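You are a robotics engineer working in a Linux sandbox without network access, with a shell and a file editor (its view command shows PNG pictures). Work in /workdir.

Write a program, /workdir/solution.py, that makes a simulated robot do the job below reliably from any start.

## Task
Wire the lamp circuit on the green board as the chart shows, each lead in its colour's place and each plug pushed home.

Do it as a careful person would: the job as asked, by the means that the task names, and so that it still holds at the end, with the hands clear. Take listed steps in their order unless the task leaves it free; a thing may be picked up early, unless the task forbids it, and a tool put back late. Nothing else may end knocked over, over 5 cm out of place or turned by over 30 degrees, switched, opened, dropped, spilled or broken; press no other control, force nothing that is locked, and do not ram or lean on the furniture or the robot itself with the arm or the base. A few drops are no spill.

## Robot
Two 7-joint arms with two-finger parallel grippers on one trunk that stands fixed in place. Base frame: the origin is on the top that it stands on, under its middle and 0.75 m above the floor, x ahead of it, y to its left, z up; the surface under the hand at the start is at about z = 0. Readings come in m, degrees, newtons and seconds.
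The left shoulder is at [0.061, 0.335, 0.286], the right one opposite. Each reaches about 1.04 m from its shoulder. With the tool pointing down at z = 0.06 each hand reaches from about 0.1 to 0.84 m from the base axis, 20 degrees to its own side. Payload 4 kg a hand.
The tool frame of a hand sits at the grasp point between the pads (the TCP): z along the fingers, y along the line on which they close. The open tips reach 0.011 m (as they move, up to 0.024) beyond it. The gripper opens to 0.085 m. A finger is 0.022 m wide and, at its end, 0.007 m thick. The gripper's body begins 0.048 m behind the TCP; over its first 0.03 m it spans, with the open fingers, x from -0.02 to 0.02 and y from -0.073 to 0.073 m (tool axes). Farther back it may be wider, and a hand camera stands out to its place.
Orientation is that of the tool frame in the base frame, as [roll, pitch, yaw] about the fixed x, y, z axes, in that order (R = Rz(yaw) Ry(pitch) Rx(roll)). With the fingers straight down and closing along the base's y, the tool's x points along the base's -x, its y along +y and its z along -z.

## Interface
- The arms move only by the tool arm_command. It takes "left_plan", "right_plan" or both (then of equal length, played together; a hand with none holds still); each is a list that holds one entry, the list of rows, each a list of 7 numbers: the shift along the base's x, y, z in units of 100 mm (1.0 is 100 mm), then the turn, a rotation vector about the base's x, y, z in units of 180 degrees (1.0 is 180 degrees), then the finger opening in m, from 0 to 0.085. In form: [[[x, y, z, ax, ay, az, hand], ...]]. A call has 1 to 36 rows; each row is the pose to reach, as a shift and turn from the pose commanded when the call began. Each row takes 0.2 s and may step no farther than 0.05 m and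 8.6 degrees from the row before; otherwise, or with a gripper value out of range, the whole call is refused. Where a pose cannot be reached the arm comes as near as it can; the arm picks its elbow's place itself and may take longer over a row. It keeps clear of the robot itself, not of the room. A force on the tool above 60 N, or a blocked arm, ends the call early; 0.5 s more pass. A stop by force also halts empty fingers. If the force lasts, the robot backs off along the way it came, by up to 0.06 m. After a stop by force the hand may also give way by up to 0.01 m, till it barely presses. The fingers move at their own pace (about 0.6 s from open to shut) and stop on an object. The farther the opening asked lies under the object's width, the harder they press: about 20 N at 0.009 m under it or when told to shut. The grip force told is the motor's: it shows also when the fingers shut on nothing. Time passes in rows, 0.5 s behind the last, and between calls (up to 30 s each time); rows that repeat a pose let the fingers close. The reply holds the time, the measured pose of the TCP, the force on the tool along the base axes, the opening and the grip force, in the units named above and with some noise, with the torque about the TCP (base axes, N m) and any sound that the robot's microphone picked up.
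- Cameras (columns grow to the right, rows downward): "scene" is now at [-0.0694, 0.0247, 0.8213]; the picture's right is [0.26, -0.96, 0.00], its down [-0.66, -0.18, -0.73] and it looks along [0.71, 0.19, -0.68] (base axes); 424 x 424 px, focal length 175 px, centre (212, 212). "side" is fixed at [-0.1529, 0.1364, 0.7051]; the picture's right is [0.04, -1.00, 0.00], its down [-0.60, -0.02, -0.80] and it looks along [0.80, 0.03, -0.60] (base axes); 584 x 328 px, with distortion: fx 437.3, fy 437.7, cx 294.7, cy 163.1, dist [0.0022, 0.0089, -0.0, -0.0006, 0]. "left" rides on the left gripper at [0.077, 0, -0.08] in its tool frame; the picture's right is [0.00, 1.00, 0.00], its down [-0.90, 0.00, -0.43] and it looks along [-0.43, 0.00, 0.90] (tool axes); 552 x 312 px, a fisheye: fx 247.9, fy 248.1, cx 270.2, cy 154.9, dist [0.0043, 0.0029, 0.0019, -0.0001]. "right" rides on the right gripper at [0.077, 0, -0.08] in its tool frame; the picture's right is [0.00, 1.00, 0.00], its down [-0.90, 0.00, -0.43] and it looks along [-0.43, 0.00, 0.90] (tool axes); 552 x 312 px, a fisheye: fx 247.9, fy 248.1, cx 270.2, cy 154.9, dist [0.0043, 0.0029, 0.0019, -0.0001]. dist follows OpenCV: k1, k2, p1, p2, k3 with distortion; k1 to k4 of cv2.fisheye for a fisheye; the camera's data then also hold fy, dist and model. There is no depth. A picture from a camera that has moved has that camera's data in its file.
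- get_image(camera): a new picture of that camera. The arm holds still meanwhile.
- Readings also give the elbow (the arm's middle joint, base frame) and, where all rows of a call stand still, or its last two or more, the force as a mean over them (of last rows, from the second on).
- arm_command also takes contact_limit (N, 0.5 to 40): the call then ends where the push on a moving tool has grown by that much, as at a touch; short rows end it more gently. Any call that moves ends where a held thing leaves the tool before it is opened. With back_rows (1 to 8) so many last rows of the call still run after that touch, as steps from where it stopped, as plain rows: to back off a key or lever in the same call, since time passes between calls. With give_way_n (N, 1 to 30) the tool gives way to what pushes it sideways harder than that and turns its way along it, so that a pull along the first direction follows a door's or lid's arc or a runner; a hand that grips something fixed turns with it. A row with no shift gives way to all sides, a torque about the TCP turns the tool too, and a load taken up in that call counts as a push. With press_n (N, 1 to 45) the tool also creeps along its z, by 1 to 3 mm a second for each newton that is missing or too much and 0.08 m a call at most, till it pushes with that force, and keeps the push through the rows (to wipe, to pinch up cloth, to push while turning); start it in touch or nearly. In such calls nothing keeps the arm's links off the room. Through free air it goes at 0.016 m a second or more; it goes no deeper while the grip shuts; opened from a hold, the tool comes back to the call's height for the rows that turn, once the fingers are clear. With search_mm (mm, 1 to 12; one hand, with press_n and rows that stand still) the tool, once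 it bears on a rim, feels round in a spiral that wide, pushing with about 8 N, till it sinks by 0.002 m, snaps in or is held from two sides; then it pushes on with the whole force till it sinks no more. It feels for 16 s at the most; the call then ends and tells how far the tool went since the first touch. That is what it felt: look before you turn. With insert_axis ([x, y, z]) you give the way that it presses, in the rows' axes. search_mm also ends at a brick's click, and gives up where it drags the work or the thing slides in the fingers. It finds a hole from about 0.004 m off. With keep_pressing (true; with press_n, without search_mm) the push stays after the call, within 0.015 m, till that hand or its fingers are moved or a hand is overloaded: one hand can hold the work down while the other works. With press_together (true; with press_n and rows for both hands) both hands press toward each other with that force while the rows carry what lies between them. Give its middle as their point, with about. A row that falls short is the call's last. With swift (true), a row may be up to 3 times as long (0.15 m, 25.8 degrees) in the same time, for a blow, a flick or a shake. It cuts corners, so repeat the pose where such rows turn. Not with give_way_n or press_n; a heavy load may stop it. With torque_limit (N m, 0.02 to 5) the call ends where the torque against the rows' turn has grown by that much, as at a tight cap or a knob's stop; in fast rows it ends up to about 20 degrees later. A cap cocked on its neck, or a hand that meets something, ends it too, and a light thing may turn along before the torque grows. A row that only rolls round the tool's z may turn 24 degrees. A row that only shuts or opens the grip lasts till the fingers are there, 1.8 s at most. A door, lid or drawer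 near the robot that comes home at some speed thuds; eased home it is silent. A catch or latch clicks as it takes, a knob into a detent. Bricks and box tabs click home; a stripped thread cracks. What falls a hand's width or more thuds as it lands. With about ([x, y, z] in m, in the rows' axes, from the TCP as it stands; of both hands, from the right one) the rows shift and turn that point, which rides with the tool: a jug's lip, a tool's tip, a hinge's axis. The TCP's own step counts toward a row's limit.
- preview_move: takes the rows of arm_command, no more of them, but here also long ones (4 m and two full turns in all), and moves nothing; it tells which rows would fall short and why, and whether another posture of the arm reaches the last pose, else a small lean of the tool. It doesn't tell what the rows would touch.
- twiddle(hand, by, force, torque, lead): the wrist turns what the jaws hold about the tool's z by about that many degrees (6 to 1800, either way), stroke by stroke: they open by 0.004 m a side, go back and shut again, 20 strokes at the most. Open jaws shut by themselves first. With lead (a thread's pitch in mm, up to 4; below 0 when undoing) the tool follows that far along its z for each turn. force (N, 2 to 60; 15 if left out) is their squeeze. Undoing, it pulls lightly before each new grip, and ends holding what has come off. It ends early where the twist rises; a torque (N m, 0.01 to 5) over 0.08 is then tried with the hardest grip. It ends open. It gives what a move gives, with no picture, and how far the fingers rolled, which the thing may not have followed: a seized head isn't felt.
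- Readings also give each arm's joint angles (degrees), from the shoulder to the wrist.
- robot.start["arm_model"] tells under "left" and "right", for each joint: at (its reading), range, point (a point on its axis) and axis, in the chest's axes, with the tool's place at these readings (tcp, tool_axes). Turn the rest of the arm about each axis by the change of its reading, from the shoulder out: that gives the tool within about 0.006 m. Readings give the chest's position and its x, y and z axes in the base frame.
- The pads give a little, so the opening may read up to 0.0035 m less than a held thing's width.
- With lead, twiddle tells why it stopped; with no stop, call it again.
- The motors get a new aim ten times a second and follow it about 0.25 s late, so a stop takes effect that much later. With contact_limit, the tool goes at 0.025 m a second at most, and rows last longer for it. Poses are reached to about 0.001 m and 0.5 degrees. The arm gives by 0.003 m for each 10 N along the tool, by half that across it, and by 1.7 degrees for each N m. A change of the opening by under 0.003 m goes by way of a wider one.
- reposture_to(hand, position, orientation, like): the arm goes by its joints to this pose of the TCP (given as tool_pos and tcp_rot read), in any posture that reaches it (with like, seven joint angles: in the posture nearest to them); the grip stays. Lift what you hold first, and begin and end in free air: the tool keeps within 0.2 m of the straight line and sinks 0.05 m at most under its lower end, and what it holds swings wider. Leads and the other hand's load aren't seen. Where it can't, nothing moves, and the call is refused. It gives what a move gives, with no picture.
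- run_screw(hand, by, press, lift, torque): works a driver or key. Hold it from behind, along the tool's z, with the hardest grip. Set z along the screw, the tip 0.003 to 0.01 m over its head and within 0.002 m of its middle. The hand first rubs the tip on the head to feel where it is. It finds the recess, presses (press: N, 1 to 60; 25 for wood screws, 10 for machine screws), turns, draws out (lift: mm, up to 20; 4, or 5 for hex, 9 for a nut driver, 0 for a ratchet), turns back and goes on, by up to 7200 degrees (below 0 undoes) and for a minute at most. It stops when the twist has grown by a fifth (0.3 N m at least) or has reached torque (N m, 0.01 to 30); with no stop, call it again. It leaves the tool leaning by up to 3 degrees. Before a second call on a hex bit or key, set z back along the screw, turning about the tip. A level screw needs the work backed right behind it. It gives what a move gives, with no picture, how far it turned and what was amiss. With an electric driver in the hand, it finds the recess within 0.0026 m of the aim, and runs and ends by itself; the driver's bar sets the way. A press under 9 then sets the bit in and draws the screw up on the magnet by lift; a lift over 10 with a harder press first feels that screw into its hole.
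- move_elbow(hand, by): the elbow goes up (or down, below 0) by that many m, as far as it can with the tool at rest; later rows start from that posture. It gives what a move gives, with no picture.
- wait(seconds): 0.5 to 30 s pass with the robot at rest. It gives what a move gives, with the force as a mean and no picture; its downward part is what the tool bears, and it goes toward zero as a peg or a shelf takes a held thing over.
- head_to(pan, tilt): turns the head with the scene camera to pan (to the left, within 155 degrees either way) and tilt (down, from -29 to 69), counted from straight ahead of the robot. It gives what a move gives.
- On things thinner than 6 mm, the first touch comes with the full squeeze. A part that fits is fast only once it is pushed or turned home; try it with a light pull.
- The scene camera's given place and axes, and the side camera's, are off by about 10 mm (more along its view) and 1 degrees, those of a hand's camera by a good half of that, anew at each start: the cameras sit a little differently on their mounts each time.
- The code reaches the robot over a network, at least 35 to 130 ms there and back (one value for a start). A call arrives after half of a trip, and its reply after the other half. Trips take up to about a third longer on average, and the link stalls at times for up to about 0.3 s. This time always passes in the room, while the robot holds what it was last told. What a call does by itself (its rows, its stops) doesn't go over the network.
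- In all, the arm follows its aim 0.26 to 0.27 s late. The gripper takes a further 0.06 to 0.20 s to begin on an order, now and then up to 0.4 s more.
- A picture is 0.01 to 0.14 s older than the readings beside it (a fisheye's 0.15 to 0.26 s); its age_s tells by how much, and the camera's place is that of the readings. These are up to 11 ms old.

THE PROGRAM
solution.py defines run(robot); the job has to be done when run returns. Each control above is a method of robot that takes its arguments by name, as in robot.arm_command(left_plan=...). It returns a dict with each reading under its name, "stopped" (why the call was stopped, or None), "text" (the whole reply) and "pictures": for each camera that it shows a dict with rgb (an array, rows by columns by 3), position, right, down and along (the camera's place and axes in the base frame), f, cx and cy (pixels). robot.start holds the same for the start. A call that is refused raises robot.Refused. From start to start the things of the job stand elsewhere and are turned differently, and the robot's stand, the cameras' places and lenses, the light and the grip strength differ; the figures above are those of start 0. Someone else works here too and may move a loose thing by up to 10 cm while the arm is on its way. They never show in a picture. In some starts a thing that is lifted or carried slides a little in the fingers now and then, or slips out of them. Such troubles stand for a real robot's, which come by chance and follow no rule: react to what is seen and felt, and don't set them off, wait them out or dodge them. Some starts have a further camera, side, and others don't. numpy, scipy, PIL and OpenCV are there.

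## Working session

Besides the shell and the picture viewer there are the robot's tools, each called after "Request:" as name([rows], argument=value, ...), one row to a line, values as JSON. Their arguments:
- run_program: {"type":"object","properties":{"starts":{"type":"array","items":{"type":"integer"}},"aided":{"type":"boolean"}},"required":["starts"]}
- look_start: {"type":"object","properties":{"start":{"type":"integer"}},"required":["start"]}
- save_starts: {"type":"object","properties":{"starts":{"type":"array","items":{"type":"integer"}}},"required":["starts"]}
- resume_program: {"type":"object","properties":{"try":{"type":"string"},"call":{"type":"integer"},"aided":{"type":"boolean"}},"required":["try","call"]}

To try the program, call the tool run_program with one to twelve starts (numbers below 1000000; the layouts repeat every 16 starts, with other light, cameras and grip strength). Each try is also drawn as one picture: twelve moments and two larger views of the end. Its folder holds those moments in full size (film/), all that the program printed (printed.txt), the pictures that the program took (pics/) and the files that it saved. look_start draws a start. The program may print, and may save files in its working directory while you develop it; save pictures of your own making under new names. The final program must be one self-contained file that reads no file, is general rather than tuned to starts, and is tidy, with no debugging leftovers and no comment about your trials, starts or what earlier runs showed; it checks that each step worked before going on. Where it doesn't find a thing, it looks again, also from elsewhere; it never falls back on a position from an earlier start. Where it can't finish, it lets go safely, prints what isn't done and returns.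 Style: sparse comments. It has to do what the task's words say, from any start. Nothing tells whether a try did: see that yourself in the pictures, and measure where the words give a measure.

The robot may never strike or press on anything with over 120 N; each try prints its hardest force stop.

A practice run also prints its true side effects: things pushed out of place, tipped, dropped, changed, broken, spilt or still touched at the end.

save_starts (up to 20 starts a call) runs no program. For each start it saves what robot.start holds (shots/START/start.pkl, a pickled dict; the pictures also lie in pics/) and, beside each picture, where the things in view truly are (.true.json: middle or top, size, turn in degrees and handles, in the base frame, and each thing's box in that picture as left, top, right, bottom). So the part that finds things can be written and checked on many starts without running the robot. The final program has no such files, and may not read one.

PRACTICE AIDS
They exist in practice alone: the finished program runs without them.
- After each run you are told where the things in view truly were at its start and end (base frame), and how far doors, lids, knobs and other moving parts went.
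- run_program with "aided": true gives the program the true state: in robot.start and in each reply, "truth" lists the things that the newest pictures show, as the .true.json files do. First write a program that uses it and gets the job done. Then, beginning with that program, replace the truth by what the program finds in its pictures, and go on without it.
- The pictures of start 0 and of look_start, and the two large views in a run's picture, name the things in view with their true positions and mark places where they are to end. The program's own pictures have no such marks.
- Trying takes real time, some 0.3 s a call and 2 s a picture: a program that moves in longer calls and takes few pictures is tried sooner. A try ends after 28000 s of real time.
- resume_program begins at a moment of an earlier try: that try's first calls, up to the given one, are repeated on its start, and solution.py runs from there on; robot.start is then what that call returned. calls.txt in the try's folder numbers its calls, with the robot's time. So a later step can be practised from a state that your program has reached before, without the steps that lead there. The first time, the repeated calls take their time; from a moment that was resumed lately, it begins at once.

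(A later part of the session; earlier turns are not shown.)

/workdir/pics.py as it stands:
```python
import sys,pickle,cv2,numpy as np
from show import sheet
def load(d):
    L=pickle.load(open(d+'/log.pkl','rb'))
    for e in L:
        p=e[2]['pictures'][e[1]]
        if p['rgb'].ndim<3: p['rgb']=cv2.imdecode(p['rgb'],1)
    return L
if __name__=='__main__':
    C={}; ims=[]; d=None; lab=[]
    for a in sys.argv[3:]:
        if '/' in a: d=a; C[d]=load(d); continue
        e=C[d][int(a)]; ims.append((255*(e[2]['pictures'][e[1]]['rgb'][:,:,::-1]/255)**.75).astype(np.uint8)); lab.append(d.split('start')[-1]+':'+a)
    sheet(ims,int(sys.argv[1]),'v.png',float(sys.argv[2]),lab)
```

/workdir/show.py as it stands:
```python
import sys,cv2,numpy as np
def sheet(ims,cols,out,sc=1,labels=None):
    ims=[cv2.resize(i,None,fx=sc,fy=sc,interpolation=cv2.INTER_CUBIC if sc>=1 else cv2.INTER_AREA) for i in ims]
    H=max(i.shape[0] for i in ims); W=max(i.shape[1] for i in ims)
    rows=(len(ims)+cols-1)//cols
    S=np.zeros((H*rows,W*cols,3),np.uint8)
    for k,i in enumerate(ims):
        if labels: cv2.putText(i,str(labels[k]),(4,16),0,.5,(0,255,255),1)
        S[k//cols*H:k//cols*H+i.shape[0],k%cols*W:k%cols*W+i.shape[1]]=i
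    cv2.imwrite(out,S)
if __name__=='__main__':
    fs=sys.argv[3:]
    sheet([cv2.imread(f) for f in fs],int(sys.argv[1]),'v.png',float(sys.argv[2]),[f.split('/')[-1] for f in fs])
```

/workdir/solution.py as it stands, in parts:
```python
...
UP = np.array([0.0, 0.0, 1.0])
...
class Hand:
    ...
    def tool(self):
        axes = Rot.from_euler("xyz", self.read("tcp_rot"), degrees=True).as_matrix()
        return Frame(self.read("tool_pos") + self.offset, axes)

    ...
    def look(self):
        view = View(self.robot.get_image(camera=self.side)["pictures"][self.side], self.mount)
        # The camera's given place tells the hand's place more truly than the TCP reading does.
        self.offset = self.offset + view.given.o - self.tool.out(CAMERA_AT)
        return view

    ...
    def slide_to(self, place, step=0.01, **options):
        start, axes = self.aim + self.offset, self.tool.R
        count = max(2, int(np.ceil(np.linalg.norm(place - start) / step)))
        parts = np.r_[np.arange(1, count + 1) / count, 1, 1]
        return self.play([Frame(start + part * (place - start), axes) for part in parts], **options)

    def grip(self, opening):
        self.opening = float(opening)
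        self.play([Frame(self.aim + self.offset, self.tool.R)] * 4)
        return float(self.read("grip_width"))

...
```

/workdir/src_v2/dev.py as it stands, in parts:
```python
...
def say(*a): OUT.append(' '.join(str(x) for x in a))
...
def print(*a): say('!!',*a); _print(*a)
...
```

```bash
cd /workdir && head -c 9000 runs/022_start51/notes.txt; ls runs/022_start51 runs/022_start51/pics | head -60
```

```text
   #1 5.8 arm_ r  [0.3596, -0.3313, 0.2998] [180   0   0] F [0.29, -0.16, 0.12] w 0.0853 0.0 q [ -68   33 -104  106   32   83  138]  
   #2 23.4 arm_ l  [0.4606, 0.5931, 0.3702] [165   0   0] F [-0.21, -0.4, 0.49] w 0.0852 0.2 q [ -20   23   22   66   -9   92 -124]  
   #3 26.4 arm_ l  [0.5172, 0.3275, 0.291] [142   5   0] F [0.06, -0.31, -0.13] w 0.0852 0.1 q [  10   24   13   79   -2   81 -140]  
   #4 pic left 0
   #5 32.4 arm_ l  [0.5817, 0.3933, 0.2207] [49  8  0] F [0.31, 0.33, -0.15] w 0.0852 0.2 q [ -8  30  -7  84  11  62 -52]  
   #6 pic left 1
   #7 38.2 arm_ l  [0.5325, 0.3055, 0.1822] [-41   5   0] F [0.04, -0.01, 0.12] w 0.0852 0.0 q [-22  31 -35  96  18  55  23]  
   #8 pic left 2
   #9 42.9 arm_ l  [0.5789, 0.3198, 0.1522] [-101   -8    0] F [-0.12, -0.07, -0.05] w 0.0852 0.1 q [-18  43 -42  85  39  67  68]  
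   #10 pic left 3
survey [0.4396 0.3918 0.032 ] 50.468 [ 0.0015 -0.0039  0.0077  0.0073  0.0138 -0.0045] [(array([-0.38,  0.28,  0.  ]), np.float64(0.93)), (array([-0.  , -0.12,  0.  ]), np.float64(0.91)), (array([ 0.05, -0.22,  0.  ]), np.float64(0.86)), (array([0.16, 0.09, 0.  ]), np.float64(0.97))] 
   #11 46.5 arm_ l  [0.5788, 0.3195, 0.18] [-101   -8    0] F [-0.07, -0.22, 0.03] w 0.0852 0.2 q [-18  41 -43  83  38  70  69]  
   #12 49.9 arm_ l  [0.487, 0.3537, 0.281] [-40 -24   0] F [0.12, 0.12, 0.02] w 0.0852 0.0 q [ -9  35 -28  72  25  99  22]  
   #13 pic left 4
chart [0.3093 0.6021 0.1455] {'+': 'red', '-': 'blue', 'A': 'red', 'B': 'yellow', 'C': 'yellow', 'D': 'blue'} 
   #14 54.0 arm_ l  [0.5712, 0.2844, 0.3115] [-40   3   0] F [-0.32, -0.01, 0.12] w 0.0852 0.1 q [-14  30 -33  70  15  81  24]  
   #15 pic left 5
board [0.4392 0.3919 0.032 ] 50.5125 1.0 
  seen red 0.97 [ 0.07  -0.239 -0.026] -21 
  seen red 0.83 [-0.339 -0.096 -0.026] 159 
  seen yellow 0.94 [-0.191 -0.166 -0.026] 174 
  seen yellow 0.91 [ 0.236 -0.225 -0.026] -6 
  seen blue 0.94 [ 0.219 -0.125 -0.026] -1 
  seen blue 0.93 [-0.21  -0.121 -0.026] 179 
== take yellow [-0.191 -0.166 -0.026] to B 
   #16 61.4 arm_ l  [0.5692, 0.1051, 0.0993] [-135   28    0] F [-0.34, 0.14, -0.06] w 0.0393 0.1 q [-10  68 -57  61  25  79 102]  
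   #17 pic left 6
  seen yellow 1.0 [-0.188 -0.164 -0.026] 169 
   #18 64.1 arm_ l  [0.4593, 0.2204, 0.0794] [-140   28    0] F [-0.17, 0.21, 0.27] w 0.0393 0.1 q [-29  61 -59  91  27  68 108]  
   #19 pic left 7
measured 1.0 1.0 [0.4477 0.1425 0.0075] 0.8742 
grasp (-0.3, array([0.462 , 0.1552, 0.0279]), (-138.22791076364038, 50.0), 0.023) True 
   #20 66.7 arm_ l  [0.4634, 0.1545, 0.0781] [-138   50    0] F [0.07, -0.06, -0.03] w 0.0227 0.1 q [-25  76 -61  75  16  80 112]  
   #21 68.5 arm_ l  [0.4621, 0.1552, 0.0455] [-138   50    0] F [0.03, 0.12, -0.07] w 0.0227 0.1 q [-25  78 -59  75  18  78 113]  
   #22 pic left 8
again [-0.1732  0.43    0.0089] 1.0 
   #23 70.6 arm_ l  [0.4632, 0.1559, 0.0269] [-138   50    0] F [-0.51, 0.11, -0.01] w 0.0227 0.1 q [-25  81 -59  74  20  77 114]  
   #24 71.5 arm_ l  [0.6461, 0.1905, 0.1051] [-132   38   18] F [1.38, 10.71, 9.72] w 0.0045 0.0 q [-26  74 -62  57  18  74 114] stopped in row 1 (left hand): the force on the tool passed its limit at 221 N (the reading {'stops so far': '1, the hardest at 221 N'}
!! Trying again: the fingers shut to 4 mm, not on the plug alone.
   #25 72.9 arm_ l {'contact_limit': 8} [0.6262, 0.1795, 0.0868] [-132   39   16] F [-0.22, -0.08, -0.15] w 0.0047 0.0 q [-26  75 -61  60  18  73 113]  {'stops so far': '1, the hardest at 221 N'}
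   #26 79.1 arm_ l  [0.6262, 0.1795, 0.0868] [-132   39   16] F [-0.01, 0.02, -0.04] w 0.0054 0.0 q [-26  75 -61  60  18  73 113]  {'stops so far': '1, the hardest at 221 N'}
   #27 80.9 arm_ l  [0.6339, 0.2056, 0.1178] [-132   39   16] F [-0.1, 0.13, -0.05] w 0.0054 0.0 q [-27  74 -62  56  17  78 114]  {'stops so far': '1, the hardest at 221 N'}
   #28 83.3 arm_ l  [0.6341, 0.2059, 0.1804] [-132   15    0] F [-0.21, 0.27, -0.25] w 0.0045 0.1 q [-12  60 -52  51  29  89 106]  {'stops so far': '1, the hardest at 221 N'}
   #29 87.7 arm_ l  [0.5709, 0.2846, 0.3118] [-40   3   0] F [0.11, -0.03, 0.0] w 0.0052 0.1 q [-15  30 -34  70  15  81  23]  {'stops so far': '1, the hardest at 221 N'}
   #30 pic left 9
board [0.4396 0.3913 0.032 ] 50.5569 0.9383 
  seen red 0.99 [ 0.062 -0.239 -0.026] -26 
  seen red 0.8 [-0.343 -0.096 -0.026] 154 
  seen yellow 0.93 [-0.177 -0.119 -0.026] 154 
  seen yellow 0.92 [ 0.231 -0.246 -0.026] -1 
  seen blue 0.93 [ 0.219 -0.125 -0.026] -1 
  seen blue 0.86 [-0.211 -0.121 -0.026] 174 
== take yellow [ 0.231 -0.246 -0.026] to C 
   #31 94.7 arm_ l  [0.8216, 0.2963, 0.0991] [50 28  0] F [0.22, 0.34, -0.02] w 0.0052 0.1 q [ 13  65   5  42  23  62 -71]  {'stops so far': '1, the hardest at 221 N'}
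   #32 pic left 10
  seen yellow 1.0 [ 0.229 -0.247 -0.026] -1 
   #33 97.5 arm_ l  [0.6994, 0.398, 0.0783] [50 28  0] F [-0.32, 0.1, 0.27] w 0.0052 0.1 q [  9  49   8  84  31  35 -78]  {'stops so far': '1, the hardest at 221 N'}
   #34 pic left 11
measured 1.0 1.0 [0.7746 0.4101 0.0063] -0.3512 
grasp (0.0, array([0.7619, 0.3958, 0.0249]), (48.371744095755446, 50.0), 0.03) False 
   #35 100.1 arm_ l  [0.7623, 0.3957, 0.0749] [48 50  0] F [0.11, 0.3, -0.45] w 0.0052 0.1 q [  30   61   34   84   42   22 -104]  {'stops so far': '1, the hardest at 221 N'}
   #36 101.9 arm_ l  [0.7637, 0.3964, 0.0417] [49 50  0] F [0.49, -0.18, 0.1] w 0.0052 0.1 q [  31   66   36   83   42   20 -106]  {'stops so far': '1, the hardest at 221 N'}
   #37 pic left 12
again [-0.1441 -0.1776  0.0046] 0.7609 
   #38 104.0 arm_ l  [0.7621, 0.3973, 0.0247] [49 50  0] F [0.22, 0.16, -0.14] w 0.0052 0.1 q [  32   68   38   83   41   19 -108]  {'stops so far': '1, the hardest at 221 N'}
   #39 110.2 arm_ l  [0.7622, 0.3972, 0.0248] [49 50  0] F [0.02, 0.0, -0.07] w 0.0052 0.1 q [  32   68   38   83   41   19 -108]  {'stops so far': '1, the hardest at 221 N'}
!! Trying again: the fingers shut to 5 mm, not on the plug alone.
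   #40 111.6 arm_ l {'contact_limit': 8} [0.762, 0.3974, 0.0268] [49 50  0] F [0.32, 0.27, -0.05] w 0.0052 0.0 q [  32   68   37   83   41   19 -108]  {'stops so far': '1, the hardest at 221 N'}
   #41 117.8 arm_ l  [0.762, 0.3974, 0.0267] [49 50  0] F [-0.03, -0.03, 0.02] w 0.0056 0.0 q [  32   68   37   83   41   19 -108]  {'stops so far': '1, the hardest at 221 N'}
   #42 119.7 arm_ l  [0.7409, 0.3736, 0.0523] [49 50  0] F [0.28, 0.31, 0.0] w 0.0056 0.0 q [  35   63   37   87   43   21 -110]  {'stops so far': '1, the hardest at 221 N'}
   #43 122.3 arm_ l  [0.7403, 0.373, 0.1797] [48 15  0] F [0.08, 0.05, 0.38] w 0.0056 0.0 q [  0  50  -4  54  16  67 -56]  {'stops so far': '1, the hardest at 221 N'}
   #44 126.5 arm_ l  [0.5714, 0.2842, 0.3114] [-40   3   0] F [0.1, 0.18, 0.17] w 0.0056 0.0 q [-16  30 -35  71  16  81  23]  {'stops so far': '1, the hardest at 221 N'}
   #45 pic left 13
board [0.4395 0.3916 0.032 ] 50.3987 0.9167 
  seen red 0.98 [ 0.063 -0.238 -0.026] -25 
  seen red 0.83 [-0.343 -0.096 -0.026] 150 
  seen yellow 0.91 [-0.177 -0.119 -0.026] 155 
  seen yellow 0.91 [ 0.231 -0.245 -0.026] 0 
  seen blue 0.94 [ 0.22  -0.124 -0.026] 0 
  seen blue 0.85 [-0.211 -0.121 -0.026] 175 
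== take yellow [ 0.231 -0.245 -0.026] to C 
   #46 133.6 arm_ l  [0.8212, 0.296, 0.0982] [50 28  0] F [0.17, 0.02, -0.22] w 0.0047 0.1 q [ 13  66   4  41  24  62 -71]  {'stops so far': '1, the hardest at 221 N'}
   #47 pic left 14
  seen yellow 1.0 [ 0.229 -0.246 -0.026] 0 
   #48 136.3 arm_ l  [0.7005, 0.3977, 0.0776] [50 28  0] F [-0.02, 0.44, -0.33] w 0.0052 0.1 q [  9  49   8  84  30  34 -78]  {'stops so far': '1, the hardest at 221 N'}
   #49 pic left 15
measured 1.0 1.0 [0.7746 0.4099 0.007 ] -0.4145 
grasp (0.0, array([0.7618, 0.3956, 0.0249]), (48.209451847829314, 50.0), 0.03) False 
   #50 139.0 arm_ l  [0.7636, 0.3953, 0.074] [48 50  0] F [0.24, 0.19, -0.19] w 0.0052 0.1 q [  30   61   35   83   42   22 -103]  {'stops so far': '1, the hardest at 221 N'}
   #51 140.8 arm_ l  [0.7631, 0.3959, 0.0427] [47 50  1] F [0.03, -0.42, -0.23] w 0.0052 0.1 q [  31   65   36   83   44   20 -107]  {'stops so far': '1, the hardest at 221 N'}
   #52 pic left 16
again [-0.3219  0.3076  0.0037] 0.7609 
   #53 142.9 arm_ l  [0.7626, 0.3954, 0.0246] [47 50  1] F [0.2, -0.07, 0.08] w 0.0052 0.0 q [  31   68   37   83   43   19 -109]  {'stops so far': '1, the hardest at 221 N'}
   #54 144.3 arm_ l  [0.7627, 0.3954, 0.0247] [48 50  1] F [-0.06, 0.03, -0.09] w 0.0052 0.1 q [  31   68   37   83   43   19 -109]  {'stops so far': '1, the hardest at 221 N'}
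!! Trying again: the fingers shut to 5 mm, not on the plug alone.
   #55 145.7 arm_ l {'contact_limit': 8} [0.7624, 0.3956, 0.0269] [48 50  1] F [-0.08, 0.2, 0.08] w 0.0057 0.0 q [  31   67   37   83   43   19 -109]  {'stops so far': '1, the hardest at 221 N'}
   #56 151.9 arm_ l  [0.7624, 0.3956, 0.0268] [48 50  1] F [0.0, 0.12, 0.02] w 0.0057 0.1 q [  31   67   37   83   43   19 -109]  {'stops so far': '1, the hardest at 221 N'}
   #57 153.9 arm_ l  [0.7419, 0.3734, 0.0534] [48 50  1] runs/022_start51:
calls.txt
film
film.png
log.pkl
notes.txt
pics
printed.txt
solution.py

runs/022_start51/pics:
000_left.json
000_left.png
000_right.json
000_right.png
000_scene.json
000_scene.png
000_side.json
000_side.png
006_left.json
006_left.png
009_left.json
009_left.png
012_left.json
012_left.png
014_left.json
014_left.png
018_left.json
018_left.png
021_left.json
021_left.png
024_left.json
024_left.png
026_left.json
026_left.png
030_left.json
030_left.png
041_left.json
041_left.png
044_left.json
044_left.png
046_left.json
046_left.png
050_left.json
050_left.png
061_left.json
061_left.png
064_left.json
064_left.png
066_left.json
066_left.png
070_left.json
070_left.png
080_left.json
080_left.png
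083_left.json
083_left.png
086_left.json
086_left.png
089_left.json
```

```bash
cd /workdir && sed -n 268,400p src/e_job.py; sed -n 1,45p runs/022_start51/calls.txt | cut -c1-260
```

```text
        if not plugs:
            self.mistaken.append(rough.middle)
            raise Trouble(f"the {colour} plug is not where it seemed to be")
        seen = min(plugs, key=lambda plug: np.linalg.norm(plug.middle - rough.middle) + 0.03 * plugs.index(plug))
        side = np.sign((first.camera.o - seen.middle) @ seen.R[:, 1])
        second = self.close_view(seen, [(-0.05 * side, 0.18), (-0.05 * side, 0.21), (-0.02 * side, 0.2),
                                        (0.015 * side, 0.18), (-0.04 * side, 0.25)])
        score, plug = cross_bearings(first, second, colour, seen)
        plug, met = fit_plug([first, second], colour, plug, [0.003, 0.003, 0.005, 0.1, 0.1])
        note("measured", round(score, 2), round(met, 2), plug.at(0.0135), plug.dip, truth=colour)
        if score < 0.6 or met < 0.6:
            self.mistaken.append(rough.middle)
            raise Trouble(f"two views of the {colour} plug do not agree")
        rest = PLUG_R + BODY / 2 * abs(plug.axis[2])
        if plug.middle[2] < rest + 0.002:
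            axis = plug.axis if abs(plug.dip) > 3 else heading(azimuth(plug.axis))
            plug = Plug.pointing(np.r_[plug.middle[:2], PLUG_R + BODY / 2 * abs(axis[2])] + BODY / 2 * axis, axis)
        beside = np.array([plug.at(back) + side * aside * plug.R[:, 1] - 0.0045 * UP for back in np.arange(0.012, 0.034, 0.003)
                           for side in (-1, 1) for aside in np.arange(0.006, 0.025, 0.002)])
        crowded = any((second.sample(second.share(other), beside) > 0.5).sum() > 1 for other in COLOURS if other != colour)
        return Plug.pointing(plug.o, plug.axis), crowded

    def pick(self, colour, rough):
        hand = self.hand
        plug, crowded = self.measure(colour, rough)
        self.lying[colour] = [other for other in self.lying[colour] if other is not rough]
        grasp = self.plan_grasp(plug, crowded)
        if grasp is None:
            self.shift(colour, plug)
            raise Trouble(f"the {colour} plug lay awkwardly")
        _, place, angles, opening = grasp
        note("grasp", grasp, crowded)
        hand.must_go((place + 0.05 * UP, angles), opening=opening)
        hand.must_go((place + 0.018 * UP, angles), pace=0.5)
        view = hand.look()
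        again, met = fit_plug([view], colour, plug, [0.0001, 0.003, 0.003, 0.1, 0.002])
        note("again", (again.o - plug.o) * 1e3, met)
        if met < 0.55 or np.linalg.norm(again.middle - plug.middle) > 0.004:
            raise Trouble(f"the {colour} plug has moved")
        hand.slide_to(place + (again.middle - plug.middle) * [1, 1, 0], step=0.004)
        if hand.force[2] > 2 or hand.reply["stopped"]:
            hand.slide_to(hand.tool.o + 0.0005 * UP)
        width = hand.grip(0.0)
        self.held = again.inside(hand.tool)
        centre = self.held.at(GRIP_BACK) * [1, 0, 1]
        axis = unit(self.held.axis * [1, 0, 1])
        self.held = Plug.pointing(centre + GRIP_BACK * axis, axis, np.array([0.0, 1.0, 0.0]))
        self.lay_pose = hand.tool.o, hand.angles
        if not 0.0105 < width < 0.0148:
            raise Trouble(f"the fingers shut to {width * 1000:.0f} mm, not on the plug alone")
        if plug.middle[2] > 2 * PLUG_R:
            self.lay_pose = grasp_pose(self.free_spot(colour, plug.middle), angles[1] + plug.dip)
        hand.slide_to(hand.tool.o + 0.03 * UP - 0.01 * heading(azimuth(plug.axis)))
        self.check_hold(colour)

    def free_spot(self, colour, near):
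        """How a plug of this lead could lie in front of the board, slack and easy to take."""
        ends = [self.socket(name) for name in self.filled if self.wiring[name] == colour]
        other_end = (ends + [plug.middle for plug in self.lying[colour]] + [self.board.o])[0]
        options = []
        for middle in self.board.out([(x, y, PLUG_R - BOARD_TOP) for x in np.linspace(-0.24, 0.18, 8) for y in (-0.15, -0.2)]):
            axis = heading(azimuth(middle - other_end))
            plug = Plug.pointing(middle + BODY / 2 * axis, axis)
            cost = abs(np.linalg.norm(middle - other_end) - 0.25) + 0.2 * np.linalg.norm(middle - near)
            options.append((cost + 4 * max(0.0, 0.045 - self.clearance(middle[None])), plug))
        plugs = [plug for _, plug in sorted(options, key=lambda option: option[0])]
        return next((plug for plug in plugs if self.plan_grasp(plug)), plugs[0])

    def shift(self, colour, plug):
        """Take a plug from above, any way round that fits, to lay it elsewhere."""
        hand, options = self.hand, []
        for skew, opening, cost in ((0, 0.024, 0), (25, 0.032, 2), (-25, 0.032, 2), (90, 0.064, 5)):
            for flip, tilt, aside in product((0, 180), (0, 15, -15), (0, 0.009, -0.009)):
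                angles = (working_turn(azimuth(plug.axis) + skew + flip), tilt)
                points = gripper_points(opening) @ attitude(*angles).T
                place = plug.middle + aside * heading(angles[0]) - attitude(*angles) @ [0, 0, FINGER_CORNER[2]]
                place[2] = max(plug.middle[2] - 0.005, 0.001) - points[:, 2].min()
                gap = self.clearance(place + points, plug) + 0.005 * (plug.middle[2] > BOARD_TOP)
                if gap > 0.0005 and hand.reaches(place, angles) and hand.reaches(place + 0.08 * UP, angles):
                    options.append((cost + abs(tilt) / 30 + abs(aside) * 80 + max(0.0, 0.005 - gap) * 600
                                    + abs(angles[0] - PLUG_TURN) / 500, place, angles, opening, skew, flip))
        if not options:
            raise Trouble(f"the {colour} plug cannot be gripped where it lies")
        _, place, (turn, tilt), opening, skew, flip = min(options, key=lambda option: option[0])
        note("shift", place, turn, tilt, opening, skew, flip)
        self.rise_to(np.r_[place[:2], 0.2], (turn, 0), opening)
        hand.must_go((place + 0.03 * UP, (turn, tilt)))
        hand.slide_to(place, step=0.004, contact_limit=5)
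        if hand.grip(0.0) < 0.002:
            return
        spot = self.free_spot(colour, plug.middle)
        pointing = azimuth(plug.axis) if skew == 90 else turn + flip
        angles = (np.clip(turn + wrap(azimuth(spot.axis) - pointing), -190, 150), tilt)
        self.held = plug.inside(hand.tool)
        self.lay_pose = spot.middle + 0.002 * UP - attitude(*angles) @ self.held.middle, angles

    def free_wire(self, colour):
        """Draw the wire out to the front, in case a corner of the board rests on it."""
        hand = self.hand
        end = self.caught.pop(colour)
        corner, outward = self.front_corner(end), self.board.R @ unit([0.3 * end, -1, 0])
        tail = self.held.at(SLEEVE)
        length = np.linalg.norm((hand.tool.out(tail) - corner)[:2])
        if length > 0.16 or self.board.into(hand.tool.o)[0] * end < BOARD_HALF[0] - 0.05:
            return
        turn, tilt, _ = hand.angles
        angles = (turn + np.clip(azimuth(outward) - turn, -45, 45), tilt)
        hand.must_go(*((corner + reach * outward + 0.025 * UP - attitude(*angles) @ tail, angles)
                       for reach in (max(0.75 * length, 0.03), length + 0.045)), contact_limit=12)
        note("freed", length, hand.force)
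        self.check_hold(colour)

    def check_hold(self, colour):
        """See how the plug sits in the fingers now; gives the view."""
        hand = self.hand
        if hand.read("grip_width") < 0.009:
            self.held = None
            raise Trouble(f"the {colour} plug slipped out")
        view = hand.look()
        plug = self.held.carried_by(hand.tool)
        score, slide = slide_plug(view, colour, plug, np.arange(-0.014, 0.0141, 0.0005))
        plug, met = fit_plug([view], colour, plug.nudged([0, 0, slide, 0, 0, 0]), [0.0001, 0.001, 0.004, 0.03, 0.002], (3, 2, 1.5))
        note("hold", round(score, 2), round(met, 2), (self.held.into(plug.inside(hand.tool).o) * 1e3).round(2), plug.at(0.0125), plug.dip, truth=colour)
        if score < 0.2 or met < 0.2:
            raise Trouble(f"the {colour} plug does not sit right in the fingers")
        self.held = plug.inside(hand.tool)
        return view

    def put_down(self):
        """Lay the held plug back where it was taken, or just open, and draw back."""
        hand = self.hand
        if self.held is not None:
            place, angles = self.lay_pose
1 5.8 s arm_command
2 23.4 s arm_command
3 26.4 s arm_command
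4 26.4 s get_image
5 32.4 s arm_command
6 32.5 s get_image
7 38.2 s arm_command
8 38.2 s get_image
9 42.9 s arm_command
10 43.0 s get_image
11 46.5 s arm_command
12 49.9 s arm_command
13 50.0 s get_image
14 54.0 s arm_command
15 54.1 s get_image
16 61.4 s arm_command
17 61.5 s get_image
18 64.1 s arm_command
19 64.1 s get_image
20 66.7 s arm_command
21 68.5 s arm_command
22 68.5 s get_image
23 70.6 s arm_command
24 71.5 s arm_command
25 72.9 s arm_command
26 79.1 s arm_command
27 80.9 s arm_command
28 83.3 s arm_command
29 87.7 s arm_command
30 87.8 s get_image
31 94.7 s arm_command
32 94.7 s get_image
33 97.5 s arm_command
34 97.6 s get_image
35 100.1 s arm_command
36 101.9 s arm_command
37 102.0 s get_image
38 104.0 s arm_command
39 110.2 s arm_command
40 111.6 s arm_command
41 117.8 s arm_command
42 119.7 s arm_command
43 122.3 s arm_command
44 126.5 s arm_command
45 126.6 s get_image
```

```bash
cd /workdir && python3 pics.py 2 2 runs/022_start51 6 7 8 9; cat src/dev.py
```

```text
import pickle, traceback
LOG=[]; OUT=[]; ALL=[]
np.set_printoptions(precision=4,suppress=True,linewidth=200)
def say(*a): OUT.append(' '.join(str(x) for x in a))
_print=print
def print(*a): say('!!',*a); _print(*a)
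class Spy:
    def __init__(s,r): s.r=r; s.start=r.start; s.Refused=r.Refused; s.last=r.start; s.n=0
    def __getattr__(s,name):
        f=getattr(s.r,name)
        def call(**kw):
            r=f(**kw); s.n+=1
            if name=='get_image':
                LOG.append((s.n,kw['camera'],{**s.last,**r},snap())); say(f'   #{s.n} pic',kw['camera'],len(LOG)-1)
            elif name!='preview_move':
                s.last=r; h='right' if 'right_plan' in kw or kw.get('hand')=='right' else 'left'
                ex={k[:40]:v for k,v in r.items() if not k.startswith(('left_','right_','chest','head','stopped')) and 'joints allow' not in k and k not in('truth','pictures','text','time')}
                a=angles_of(Rot.from_euler('xyz',r[h+'_tcp_rot'],degrees=True).as_matrix())
                say(f'   #{s.n} {r["time"]}',name[:4],h[0],{k:v for k,v in kw.items() if k in('contact_limit',)} or '',r[h+'_tool_pos'],a.round().astype(int),'F',r.get(h+'_mean force',r[h+'_wrist_force']),'w',r[h+'_grip_width'],r[h+'_finger_force'],'q',np.round(r[h+'_joint angles']).astype(int),(r['stopped'] or '')[:90],ex or '')
            return r
        return call
JOB=[]
def snap():
    if not JOB: return None
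    j=JOB[0]; f=lambda x: None if x is None else (x.o,x.R)
    return dict(mount=j.hand.mount,board=f(j.board),chart=f(j.chart),held=f(j.held),filled=set(j.filled),home=set(j.home),wiring=dict(j.wiring),room=j.room,tool=f(j.hand.tool))
def note(*a,truth=None):
    T=[(t['centre'],t.get('tilt')) for t in LOG[-1][2].get('truth',[]) if t['name']==f'{truth} plug'] if truth and LOG else ''
    say(*[round(float(x),4) if isinstance(x,(float,np.floating)) else x for x in a],T or '')
_run=run; _init=Job.__init__
def _init2(s,r): _init(s,r); JOB[:]=[s]
Job.__init__=_init2
def run(robot):
    try: _run(Spy(robot))
    except Exception: print(traceback.format_exc())
    finally:
        for e in LOG:
            p=e[2]['pictures'][e[1]]; p['rgb']=cv2.imencode('.png',p['rgb'])[1]
            e[2]['pictures']={e[1]:p}; e[2].pop('arm_model',None)
        pickle.dump(LOG,open('log.pkl','wb')); open('notes.txt','w').write('\n'.join(OUT)+'\n')
```

View /workdir/v.png

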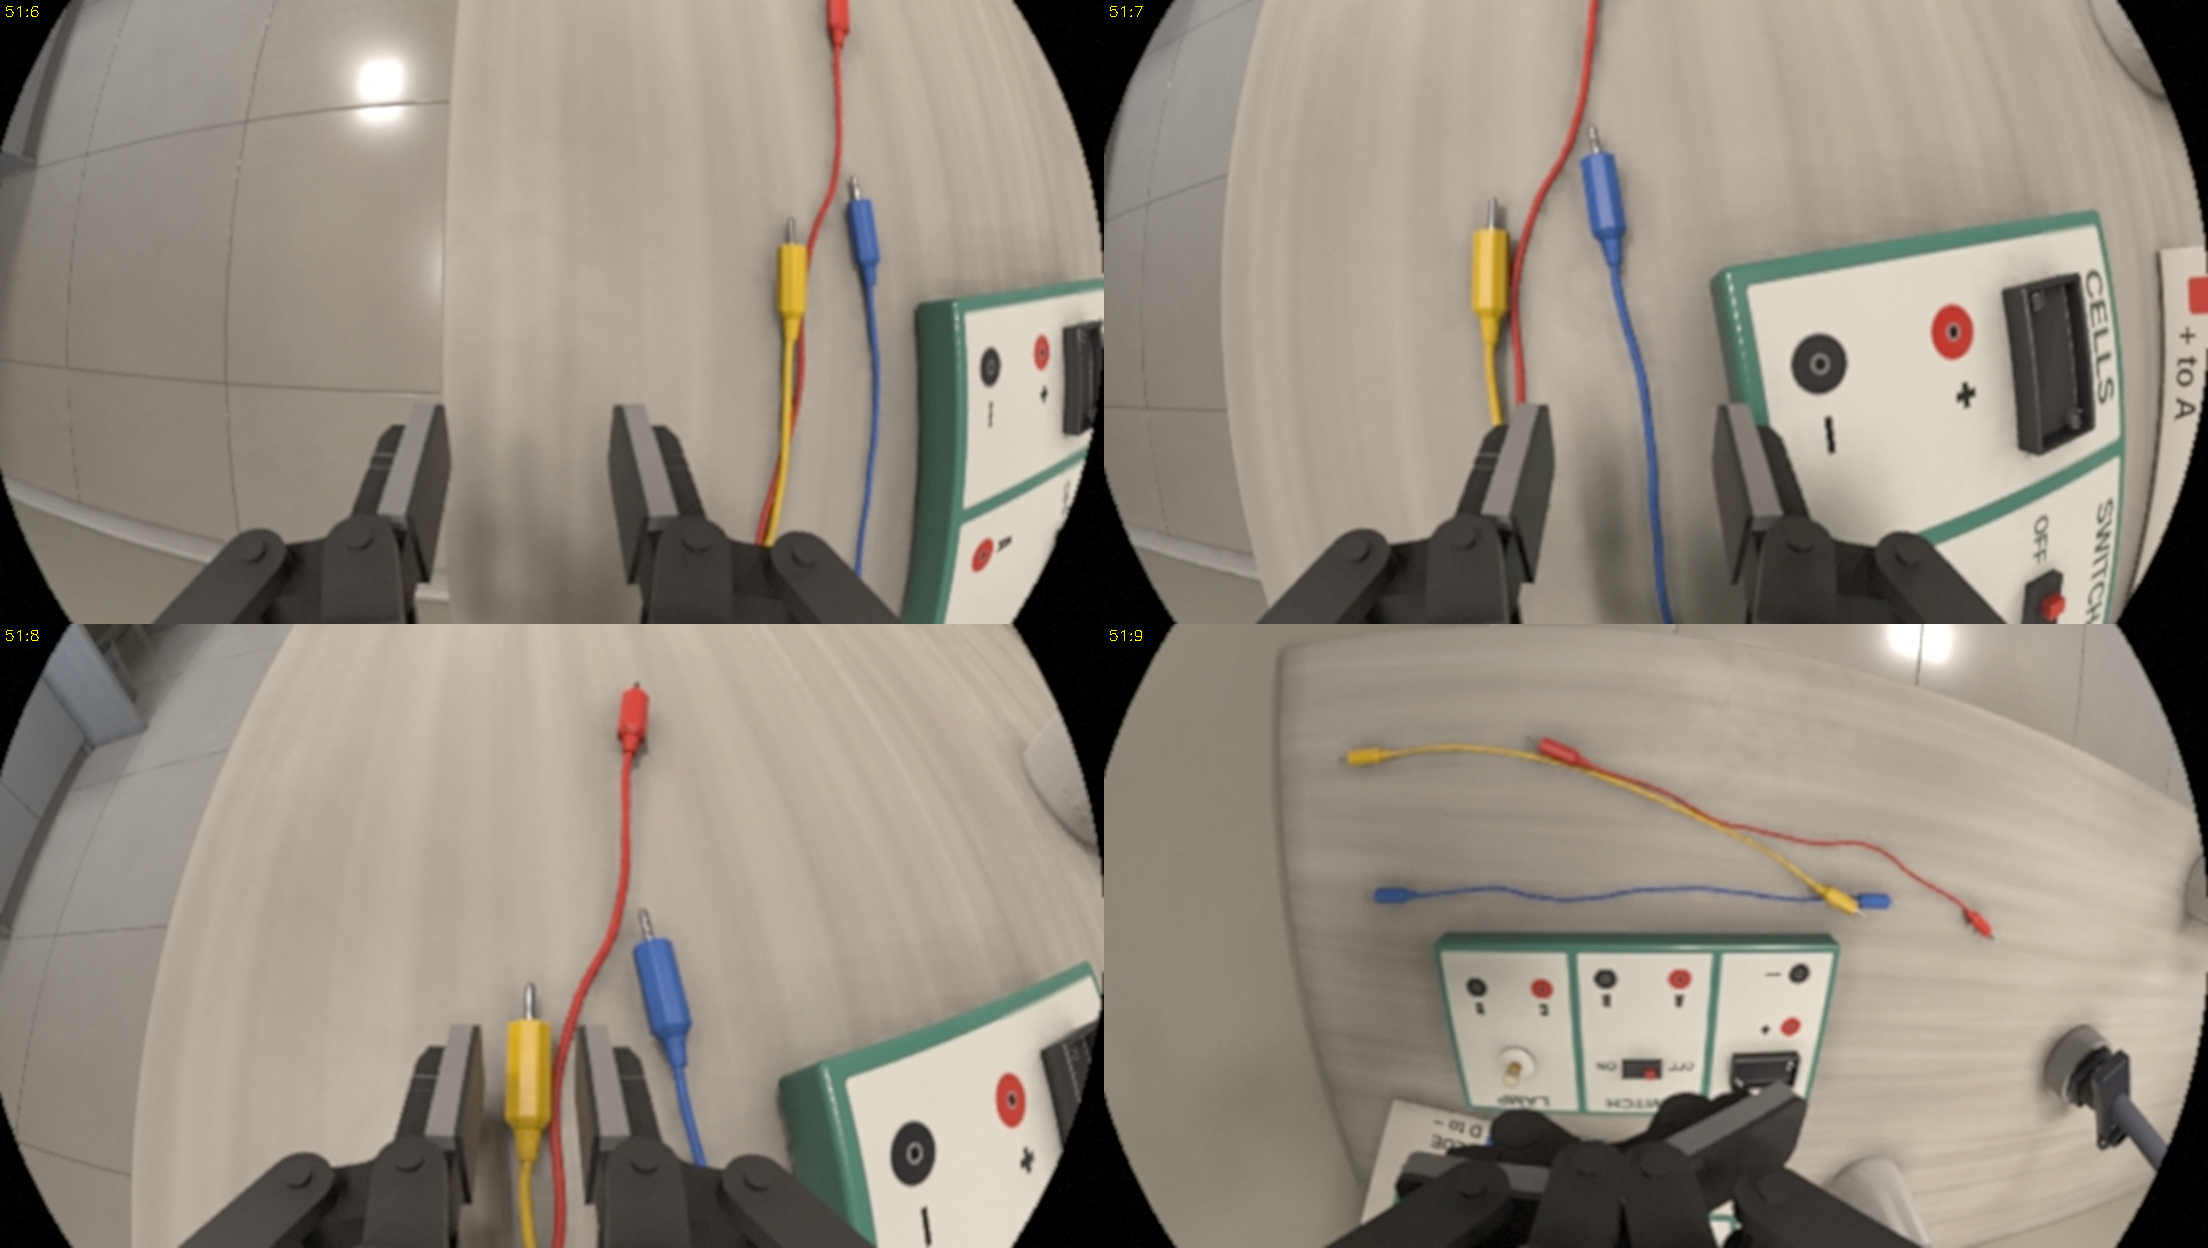

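```bash
cd /workdir && cat mk.sh && cp solution.py solution_dev_022.py && cat > src/exp9.py <<'EOF'

def _run(robot):
    hand = Hand(robot, "left")
    hand.opening = 0.023
    hand.turn = -138.0
    hand.aim = np.array([0.4632, 0.1559, 0.0269])
    hand.grip(0.0)
    hand.look()
    hand.slide_to(hand.tool.o + 0.03 * UP)
    hand.look()
EOF
sh mk.sh src/exp9.py; tail -20 solution.py
```

```text
cd /workdir; cat src/a_head.py src/b_vision.py src/c_plug.py src/d_hand.py src/e_job.py src/dev.py $1 > solution.py; python3 -c "import solution"
def _init2(s,r): _init(s,r); JOB[:]=[s]
Job.__init__=_init2
def run(robot):
    try: _run(Spy(robot))
    except Exception: print(traceback.format_exc())
    finally:
        for e in LOG:
            p=e[2]['pictures'][e[1]]; p['rgb']=cv2.imencode('.png',p['rgb'])[1]
            e[2]['pictures']={e[1]:p}; e[2].pop('arm_model',None)
        pickle.dump(LOG,open('log.pkl','wb')); open('notes.txt','w').write('\n'.join(OUT)+'\n')

def _run(robot):
    hand = Hand(robot, "left")
    hand.opening = 0.023
    hand.turn = -138.0
    hand.aim = np.array([0.4632, 0.1559, 0.0269])
    hand.grip(0.0)
    hand.look()
    hand.slide_to(hand.tool.o + 0.03 * UP)
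    hand.look()
```

Request:
resume_program(try="022_start51", call=23)

```text
start 51: the program ran to its end; ended at 73 s after 4 calls; force stops 1, the hardest at 221 N; side effects: none; picture: runs/023_start51/film.png
truly, at the start (base frame, m): red lead middle [0.486, 0.184, 0.003]; red plug middle [0.304, 0.075, 0.006], turned -86.0 degrees; red plug middle [0.667, 0.293, 0.006], turned -125.0 degrees; yellow lead middle [0.605, 0.285, 0.003]; yellow plug middle [0.448, 0.143, 0.007], turned -135.0 degrees; yellow plug middle [0.761, 0.428, 0.006], turned 160.0 degrees; blue lead middle [0.538, 0.318, 0.003]; blue plug middle [0.401, 0.156, 0.006], turned -133.0 degrees; blue plug middle [0.674, 0.48, 0.006], turned -60.0 degrees; wiring chart middle [0.305, 0.608, 0.133], turned 40.0 degrees; slide switch middle [0.411, 0.401, 0.044], slid to 0.0 (shut 0.0, open 0.014); circuit board middle [0.44, 0.393, 0.033], turned 50.0 degrees
truly, at the end (base frame, m): red lead middle [0.484, 0.176, 0.003]; red plug middle [0.303, 0.07, 0.006], turned -81.0 degrees; red plug middle [0.662, 0.288, 0.006], turned 116.0 degrees; yellow lead middle [0.613, 0.278, 0.006]; yellow plug middle [0.425, 0.183, 0.014], turned 114.0 degrees; yellow plug middle [0.775, 0.411, 0.006], turned -42.0 degrees; blue lead middle [0.538, 0.318, 0.003]; blue plug middle [0.401, 0.156, 0.006], turned 37.0 degrees; blue plug middle [0.674, 0.48, 0.006], turned -59.0 degrees; circuit board middle [0.44, 0.393, 0.033], turned 50.0 degrees; slide switch middle [0.411, 0.401, 0.044], slid to 0.0 (shut 0.0, open 0.014)
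truly, parts that move: slide switch slides from 0 (shut) to 14 (open) mm: 0 at the start, 0 to 0 on the way, 0 at the end
```

```bash
cd /workdir && cat runs/023_start51/notes.txt; python3 - <<'EOF'
import pickle
L=pickle.load(open('runs/023_start51/log.pkl','rb'))
print(L[0][2]['text'][:1500])
EOF
cat > src/exp9.py <<'EOF'

def _run(robot):
    hand = Hand(robot, "left")
    hand.opening = 0.023
    hand.turn = -138.0
    hand.aim = np.array([0.4632, 0.1559, 0.0269])
    hand.look()
    for w in (0.019, 0.0155, 0.012, 0.0085, 0.005, 0.0):
        hand.grip(w)
        say(hand.reply['text'][:300])
        hand.look()
    hand.slide_to(hand.tool.o + 0.03 * UP)
    hand.look()
EOF
sh mk.sh src/exp9.py
```

```text
   #1 71.5 arm_ l  [0.646, 0.1907, 0.1051] [-132   38   18] F [1.65, 10.41, 10.04] w 0.0045 0.1 q [-26  74 -62  57  18  74 114] stopped in row 1 (left hand): the force on the tool passed its limit at 221 N (the reading {'stops so far': '1, the hardest at 221 N'}
   #2 pic left 0
   #3 73.2 arm_ l  [0.626, 0.1798, 0.1164] [-132   39   16] F [-0.09, -0.35, 0.31] w 0.0048 0.1 q [-26  73 -62  60  17  75 112]  {'stops so far': '1, the hardest at 221 N'}
   #4 pic left 1
taken
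```

Request:
resume_program(try="022_start51", call=23)

```text
start 51: the program ran to its end; ended at 82 s after 15 calls; force stops 0; side effects: lc yellow plug b is still touched; picture: runs/024_start51/film.png
truly, at the start (base frame, m): red lead middle [0.486, 0.184, 0.003]; red plug middle [0.304, 0.075, 0.006], turned -86.0 degrees; red plug middle [0.667, 0.293, 0.006], turned -125.0 degrees; yellow lead middle [0.605, 0.285, 0.003]; yellow plug middle [0.448, 0.143, 0.007], turned -135.0 degrees; yellow plug middle [0.761, 0.428, 0.006], turned 160.0 degrees; blue lead middle [0.538, 0.318, 0.003]; blue plug middle [0.401, 0.156, 0.006], turned -133.0 degrees; blue plug middle [0.674, 0.48, 0.006], turned -60.0 degrees; wiring chart middle [0.305, 0.608, 0.133], turned 40.0 degrees; slide switch middle [0.411, 0.401, 0.044], slid to 0.0 (shut 0.0, open 0.014); circuit board middle [0.44, 0.393, 0.033], turned 50.0 degrees
truly, at the end (base frame, m): red lead middle [0.486, 0.183, 0.003]; red plug middle [0.304, 0.075, 0.006], turned -81.0 degrees; red plug middle [0.667, 0.293, 0.006], turned -110.0 degrees; yellow lead middle [0.603, 0.284, 0.011]; yellow plug middle [0.448, 0.143, 0.036], turned -147.0 degrees; yellow plug middle [0.759, 0.427, 0.006], turned -27.0 degrees; blue lead middle [0.538, 0.318, 0.003]; blue plug middle [0.401, 0.156, 0.006], turned -133.0 degrees; blue plug middle [0.674, 0.48, 0.006], turned -60.0 degrees; circuit board middle [0.44, 0.393, 0.033], turned 50.0 degrees; slide switch middle [0.411, 0.401, 0.044], slid to 0.0 (shut 0.0, open 0.014)
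truly, parts that move: slide switch slides from 0 (shut) to 14 (open) mm: 0 at the start, 0 to 0 on the way, 0 at the end
```

```bash
cd /workdir && grep -v "^ *#.*pic" runs/024_start51/notes.txt | cut -c1-330; python3 pics.py 3 1.4 runs/024_start51 0 1 2 3 4 5 6 7
```

```text
   #2 72.1 arm_ l  [0.4632, 0.1556, 0.0269] [-138   50    0] F [-0.04, 0.03, 0.06] w 0.0189 0.1 q [-25  81 -59  74  20  77 114]  
time: 72.1
left_tool_pos: [0.4632, 0.1556, 0.0269]
left_tcp_rot: [179.8, -50.2, -137.8]
left_wrist_force: [-0.5, 0.5, 0.2]
left_mean force: [-0.04, 0.03, 0.06]
left_torque: [0.03, 0.03, 0.02]
left_grip_width: 0.0189
left_finger_force: 0.1
left_joint angles: [-24.6, 80.8, -59.3, 74.5, 19.5, 77.2, 113
   #4 73.6 arm_ l  [0.4632, 0.1556, 0.0269] [-138   50    0] F [-0.08, -0.02, -0.13] w 0.0154 0.0 q [-25  81 -59  74  20  77 114]  
time: 73.6
left_tool_pos: [0.4632, 0.1556, 0.0269]
left_tcp_rot: [179.8, -50.2, -137.8]
left_wrist_force: [0.9, 0.0, -0.3]
left_mean force: [-0.08, -0.02, -0.13]
left_torque: [0.0, 0.02, -0.03]
left_grip_width: 0.0154
left_finger_force: 0.0
left_joint angles: [-24.6, 80.8, -59.3, 74.5, 19.5, 77.2, 1
   #6 75.1 arm_ l  [0.4632, 0.1556, 0.0269] [-138   50    0] F [-0.07, -0.29, 0.15] w 0.0128 3.3 q [-25  81 -59  74  20  77 114]  
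time: 75.1
left_tool_pos: [0.4632, 0.1556, 0.0269]
left_tcp_rot: [179.8, -50.2, -137.8]
left_wrist_force: [0.0, 0.0, 0.8]
left_mean force: [-0.07, -0.29, 0.15]
left_torque: [0.03, -0.04, -0.01]
left_grip_width: 0.0128
left_finger_force: 3.3
left_joint angles: [-24.6, 80.8, -59.3, 74.5, 19.5, 77.2, 1
   #8 76.8 arm_ l  [0.4632, 0.1556, 0.0269] [-138   50    0] F [0.01, 0.06, 0.03] w 0.0128 20.9 q [-25  81 -59  74  20  77 114]  
time: 76.8
left_tool_pos: [0.4632, 0.1556, 0.0269]
left_tcp_rot: [179.8, -50.2, -137.8]
left_wrist_force: [-1.6, 0.5, -0.6]
left_mean force: [0.01, 0.06, 0.03]
left_torque: [0.0, 0.01, 0.0]
left_grip_width: 0.0128
left_finger_force: 20.9
left_joint angles: [-24.6, 80.8, -59.3, 74.5, 19.5, 77.2, 113.
   #10 78.5 arm_ l  [0.4632, 0.1556, 0.0269] [-138   50    0] F [-0.2, 0.21, 0.23] w 0.0128 43.9 q [-25  81 -59  74  20  77 114]  
time: 78.5
left_tool_pos: [0.4632, 0.1556, 0.0269]
left_tcp_rot: [179.8, -50.2, -137.8]
left_wrist_force: [-0.2, 0.4, 0.2]
left_mean force: [-0.2, 0.21, 0.23]
left_torque: [0.0, 0.04, 0.0]
left_grip_width: 0.0128
left_finger_force: 43.9
left_joint angles: [-24.6, 80.8, -59.3, 74.5, 19.5, 77.2, 113.5
   #12 80.0 arm_ l  [0.4632, 0.1556, 0.0269] [-138   50    0] F [-0.29, 0.11, 0.33] w 0.0128 44.1 q [-25  81 -59  74  20  77 114]  
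time: 80.0
left_tool_pos: [0.4632, 0.1556, 0.0269]
left_tcp_rot: [179.8, -50.2, -137.8]
left_wrist_force: [0.5, 0.4, 0.4]
left_mean force: [-0.29, 0.11, 0.33]
left_torque: [-0.01, -0.03, -0.02]
left_grip_width: 0.0128
left_finger_force: 44.1
left_joint angles: [-24.6, 80.8, -59.3, 74.5, 19.5, 77.2, 
   #14 81.9 arm_ l  [0.4624, 0.1563, 0.0567] [-138   50    0] F [-0.04, 0.01, 0.05] w 0.0128 43.2 q [-25  78 -60  75  18  79 112]  
```

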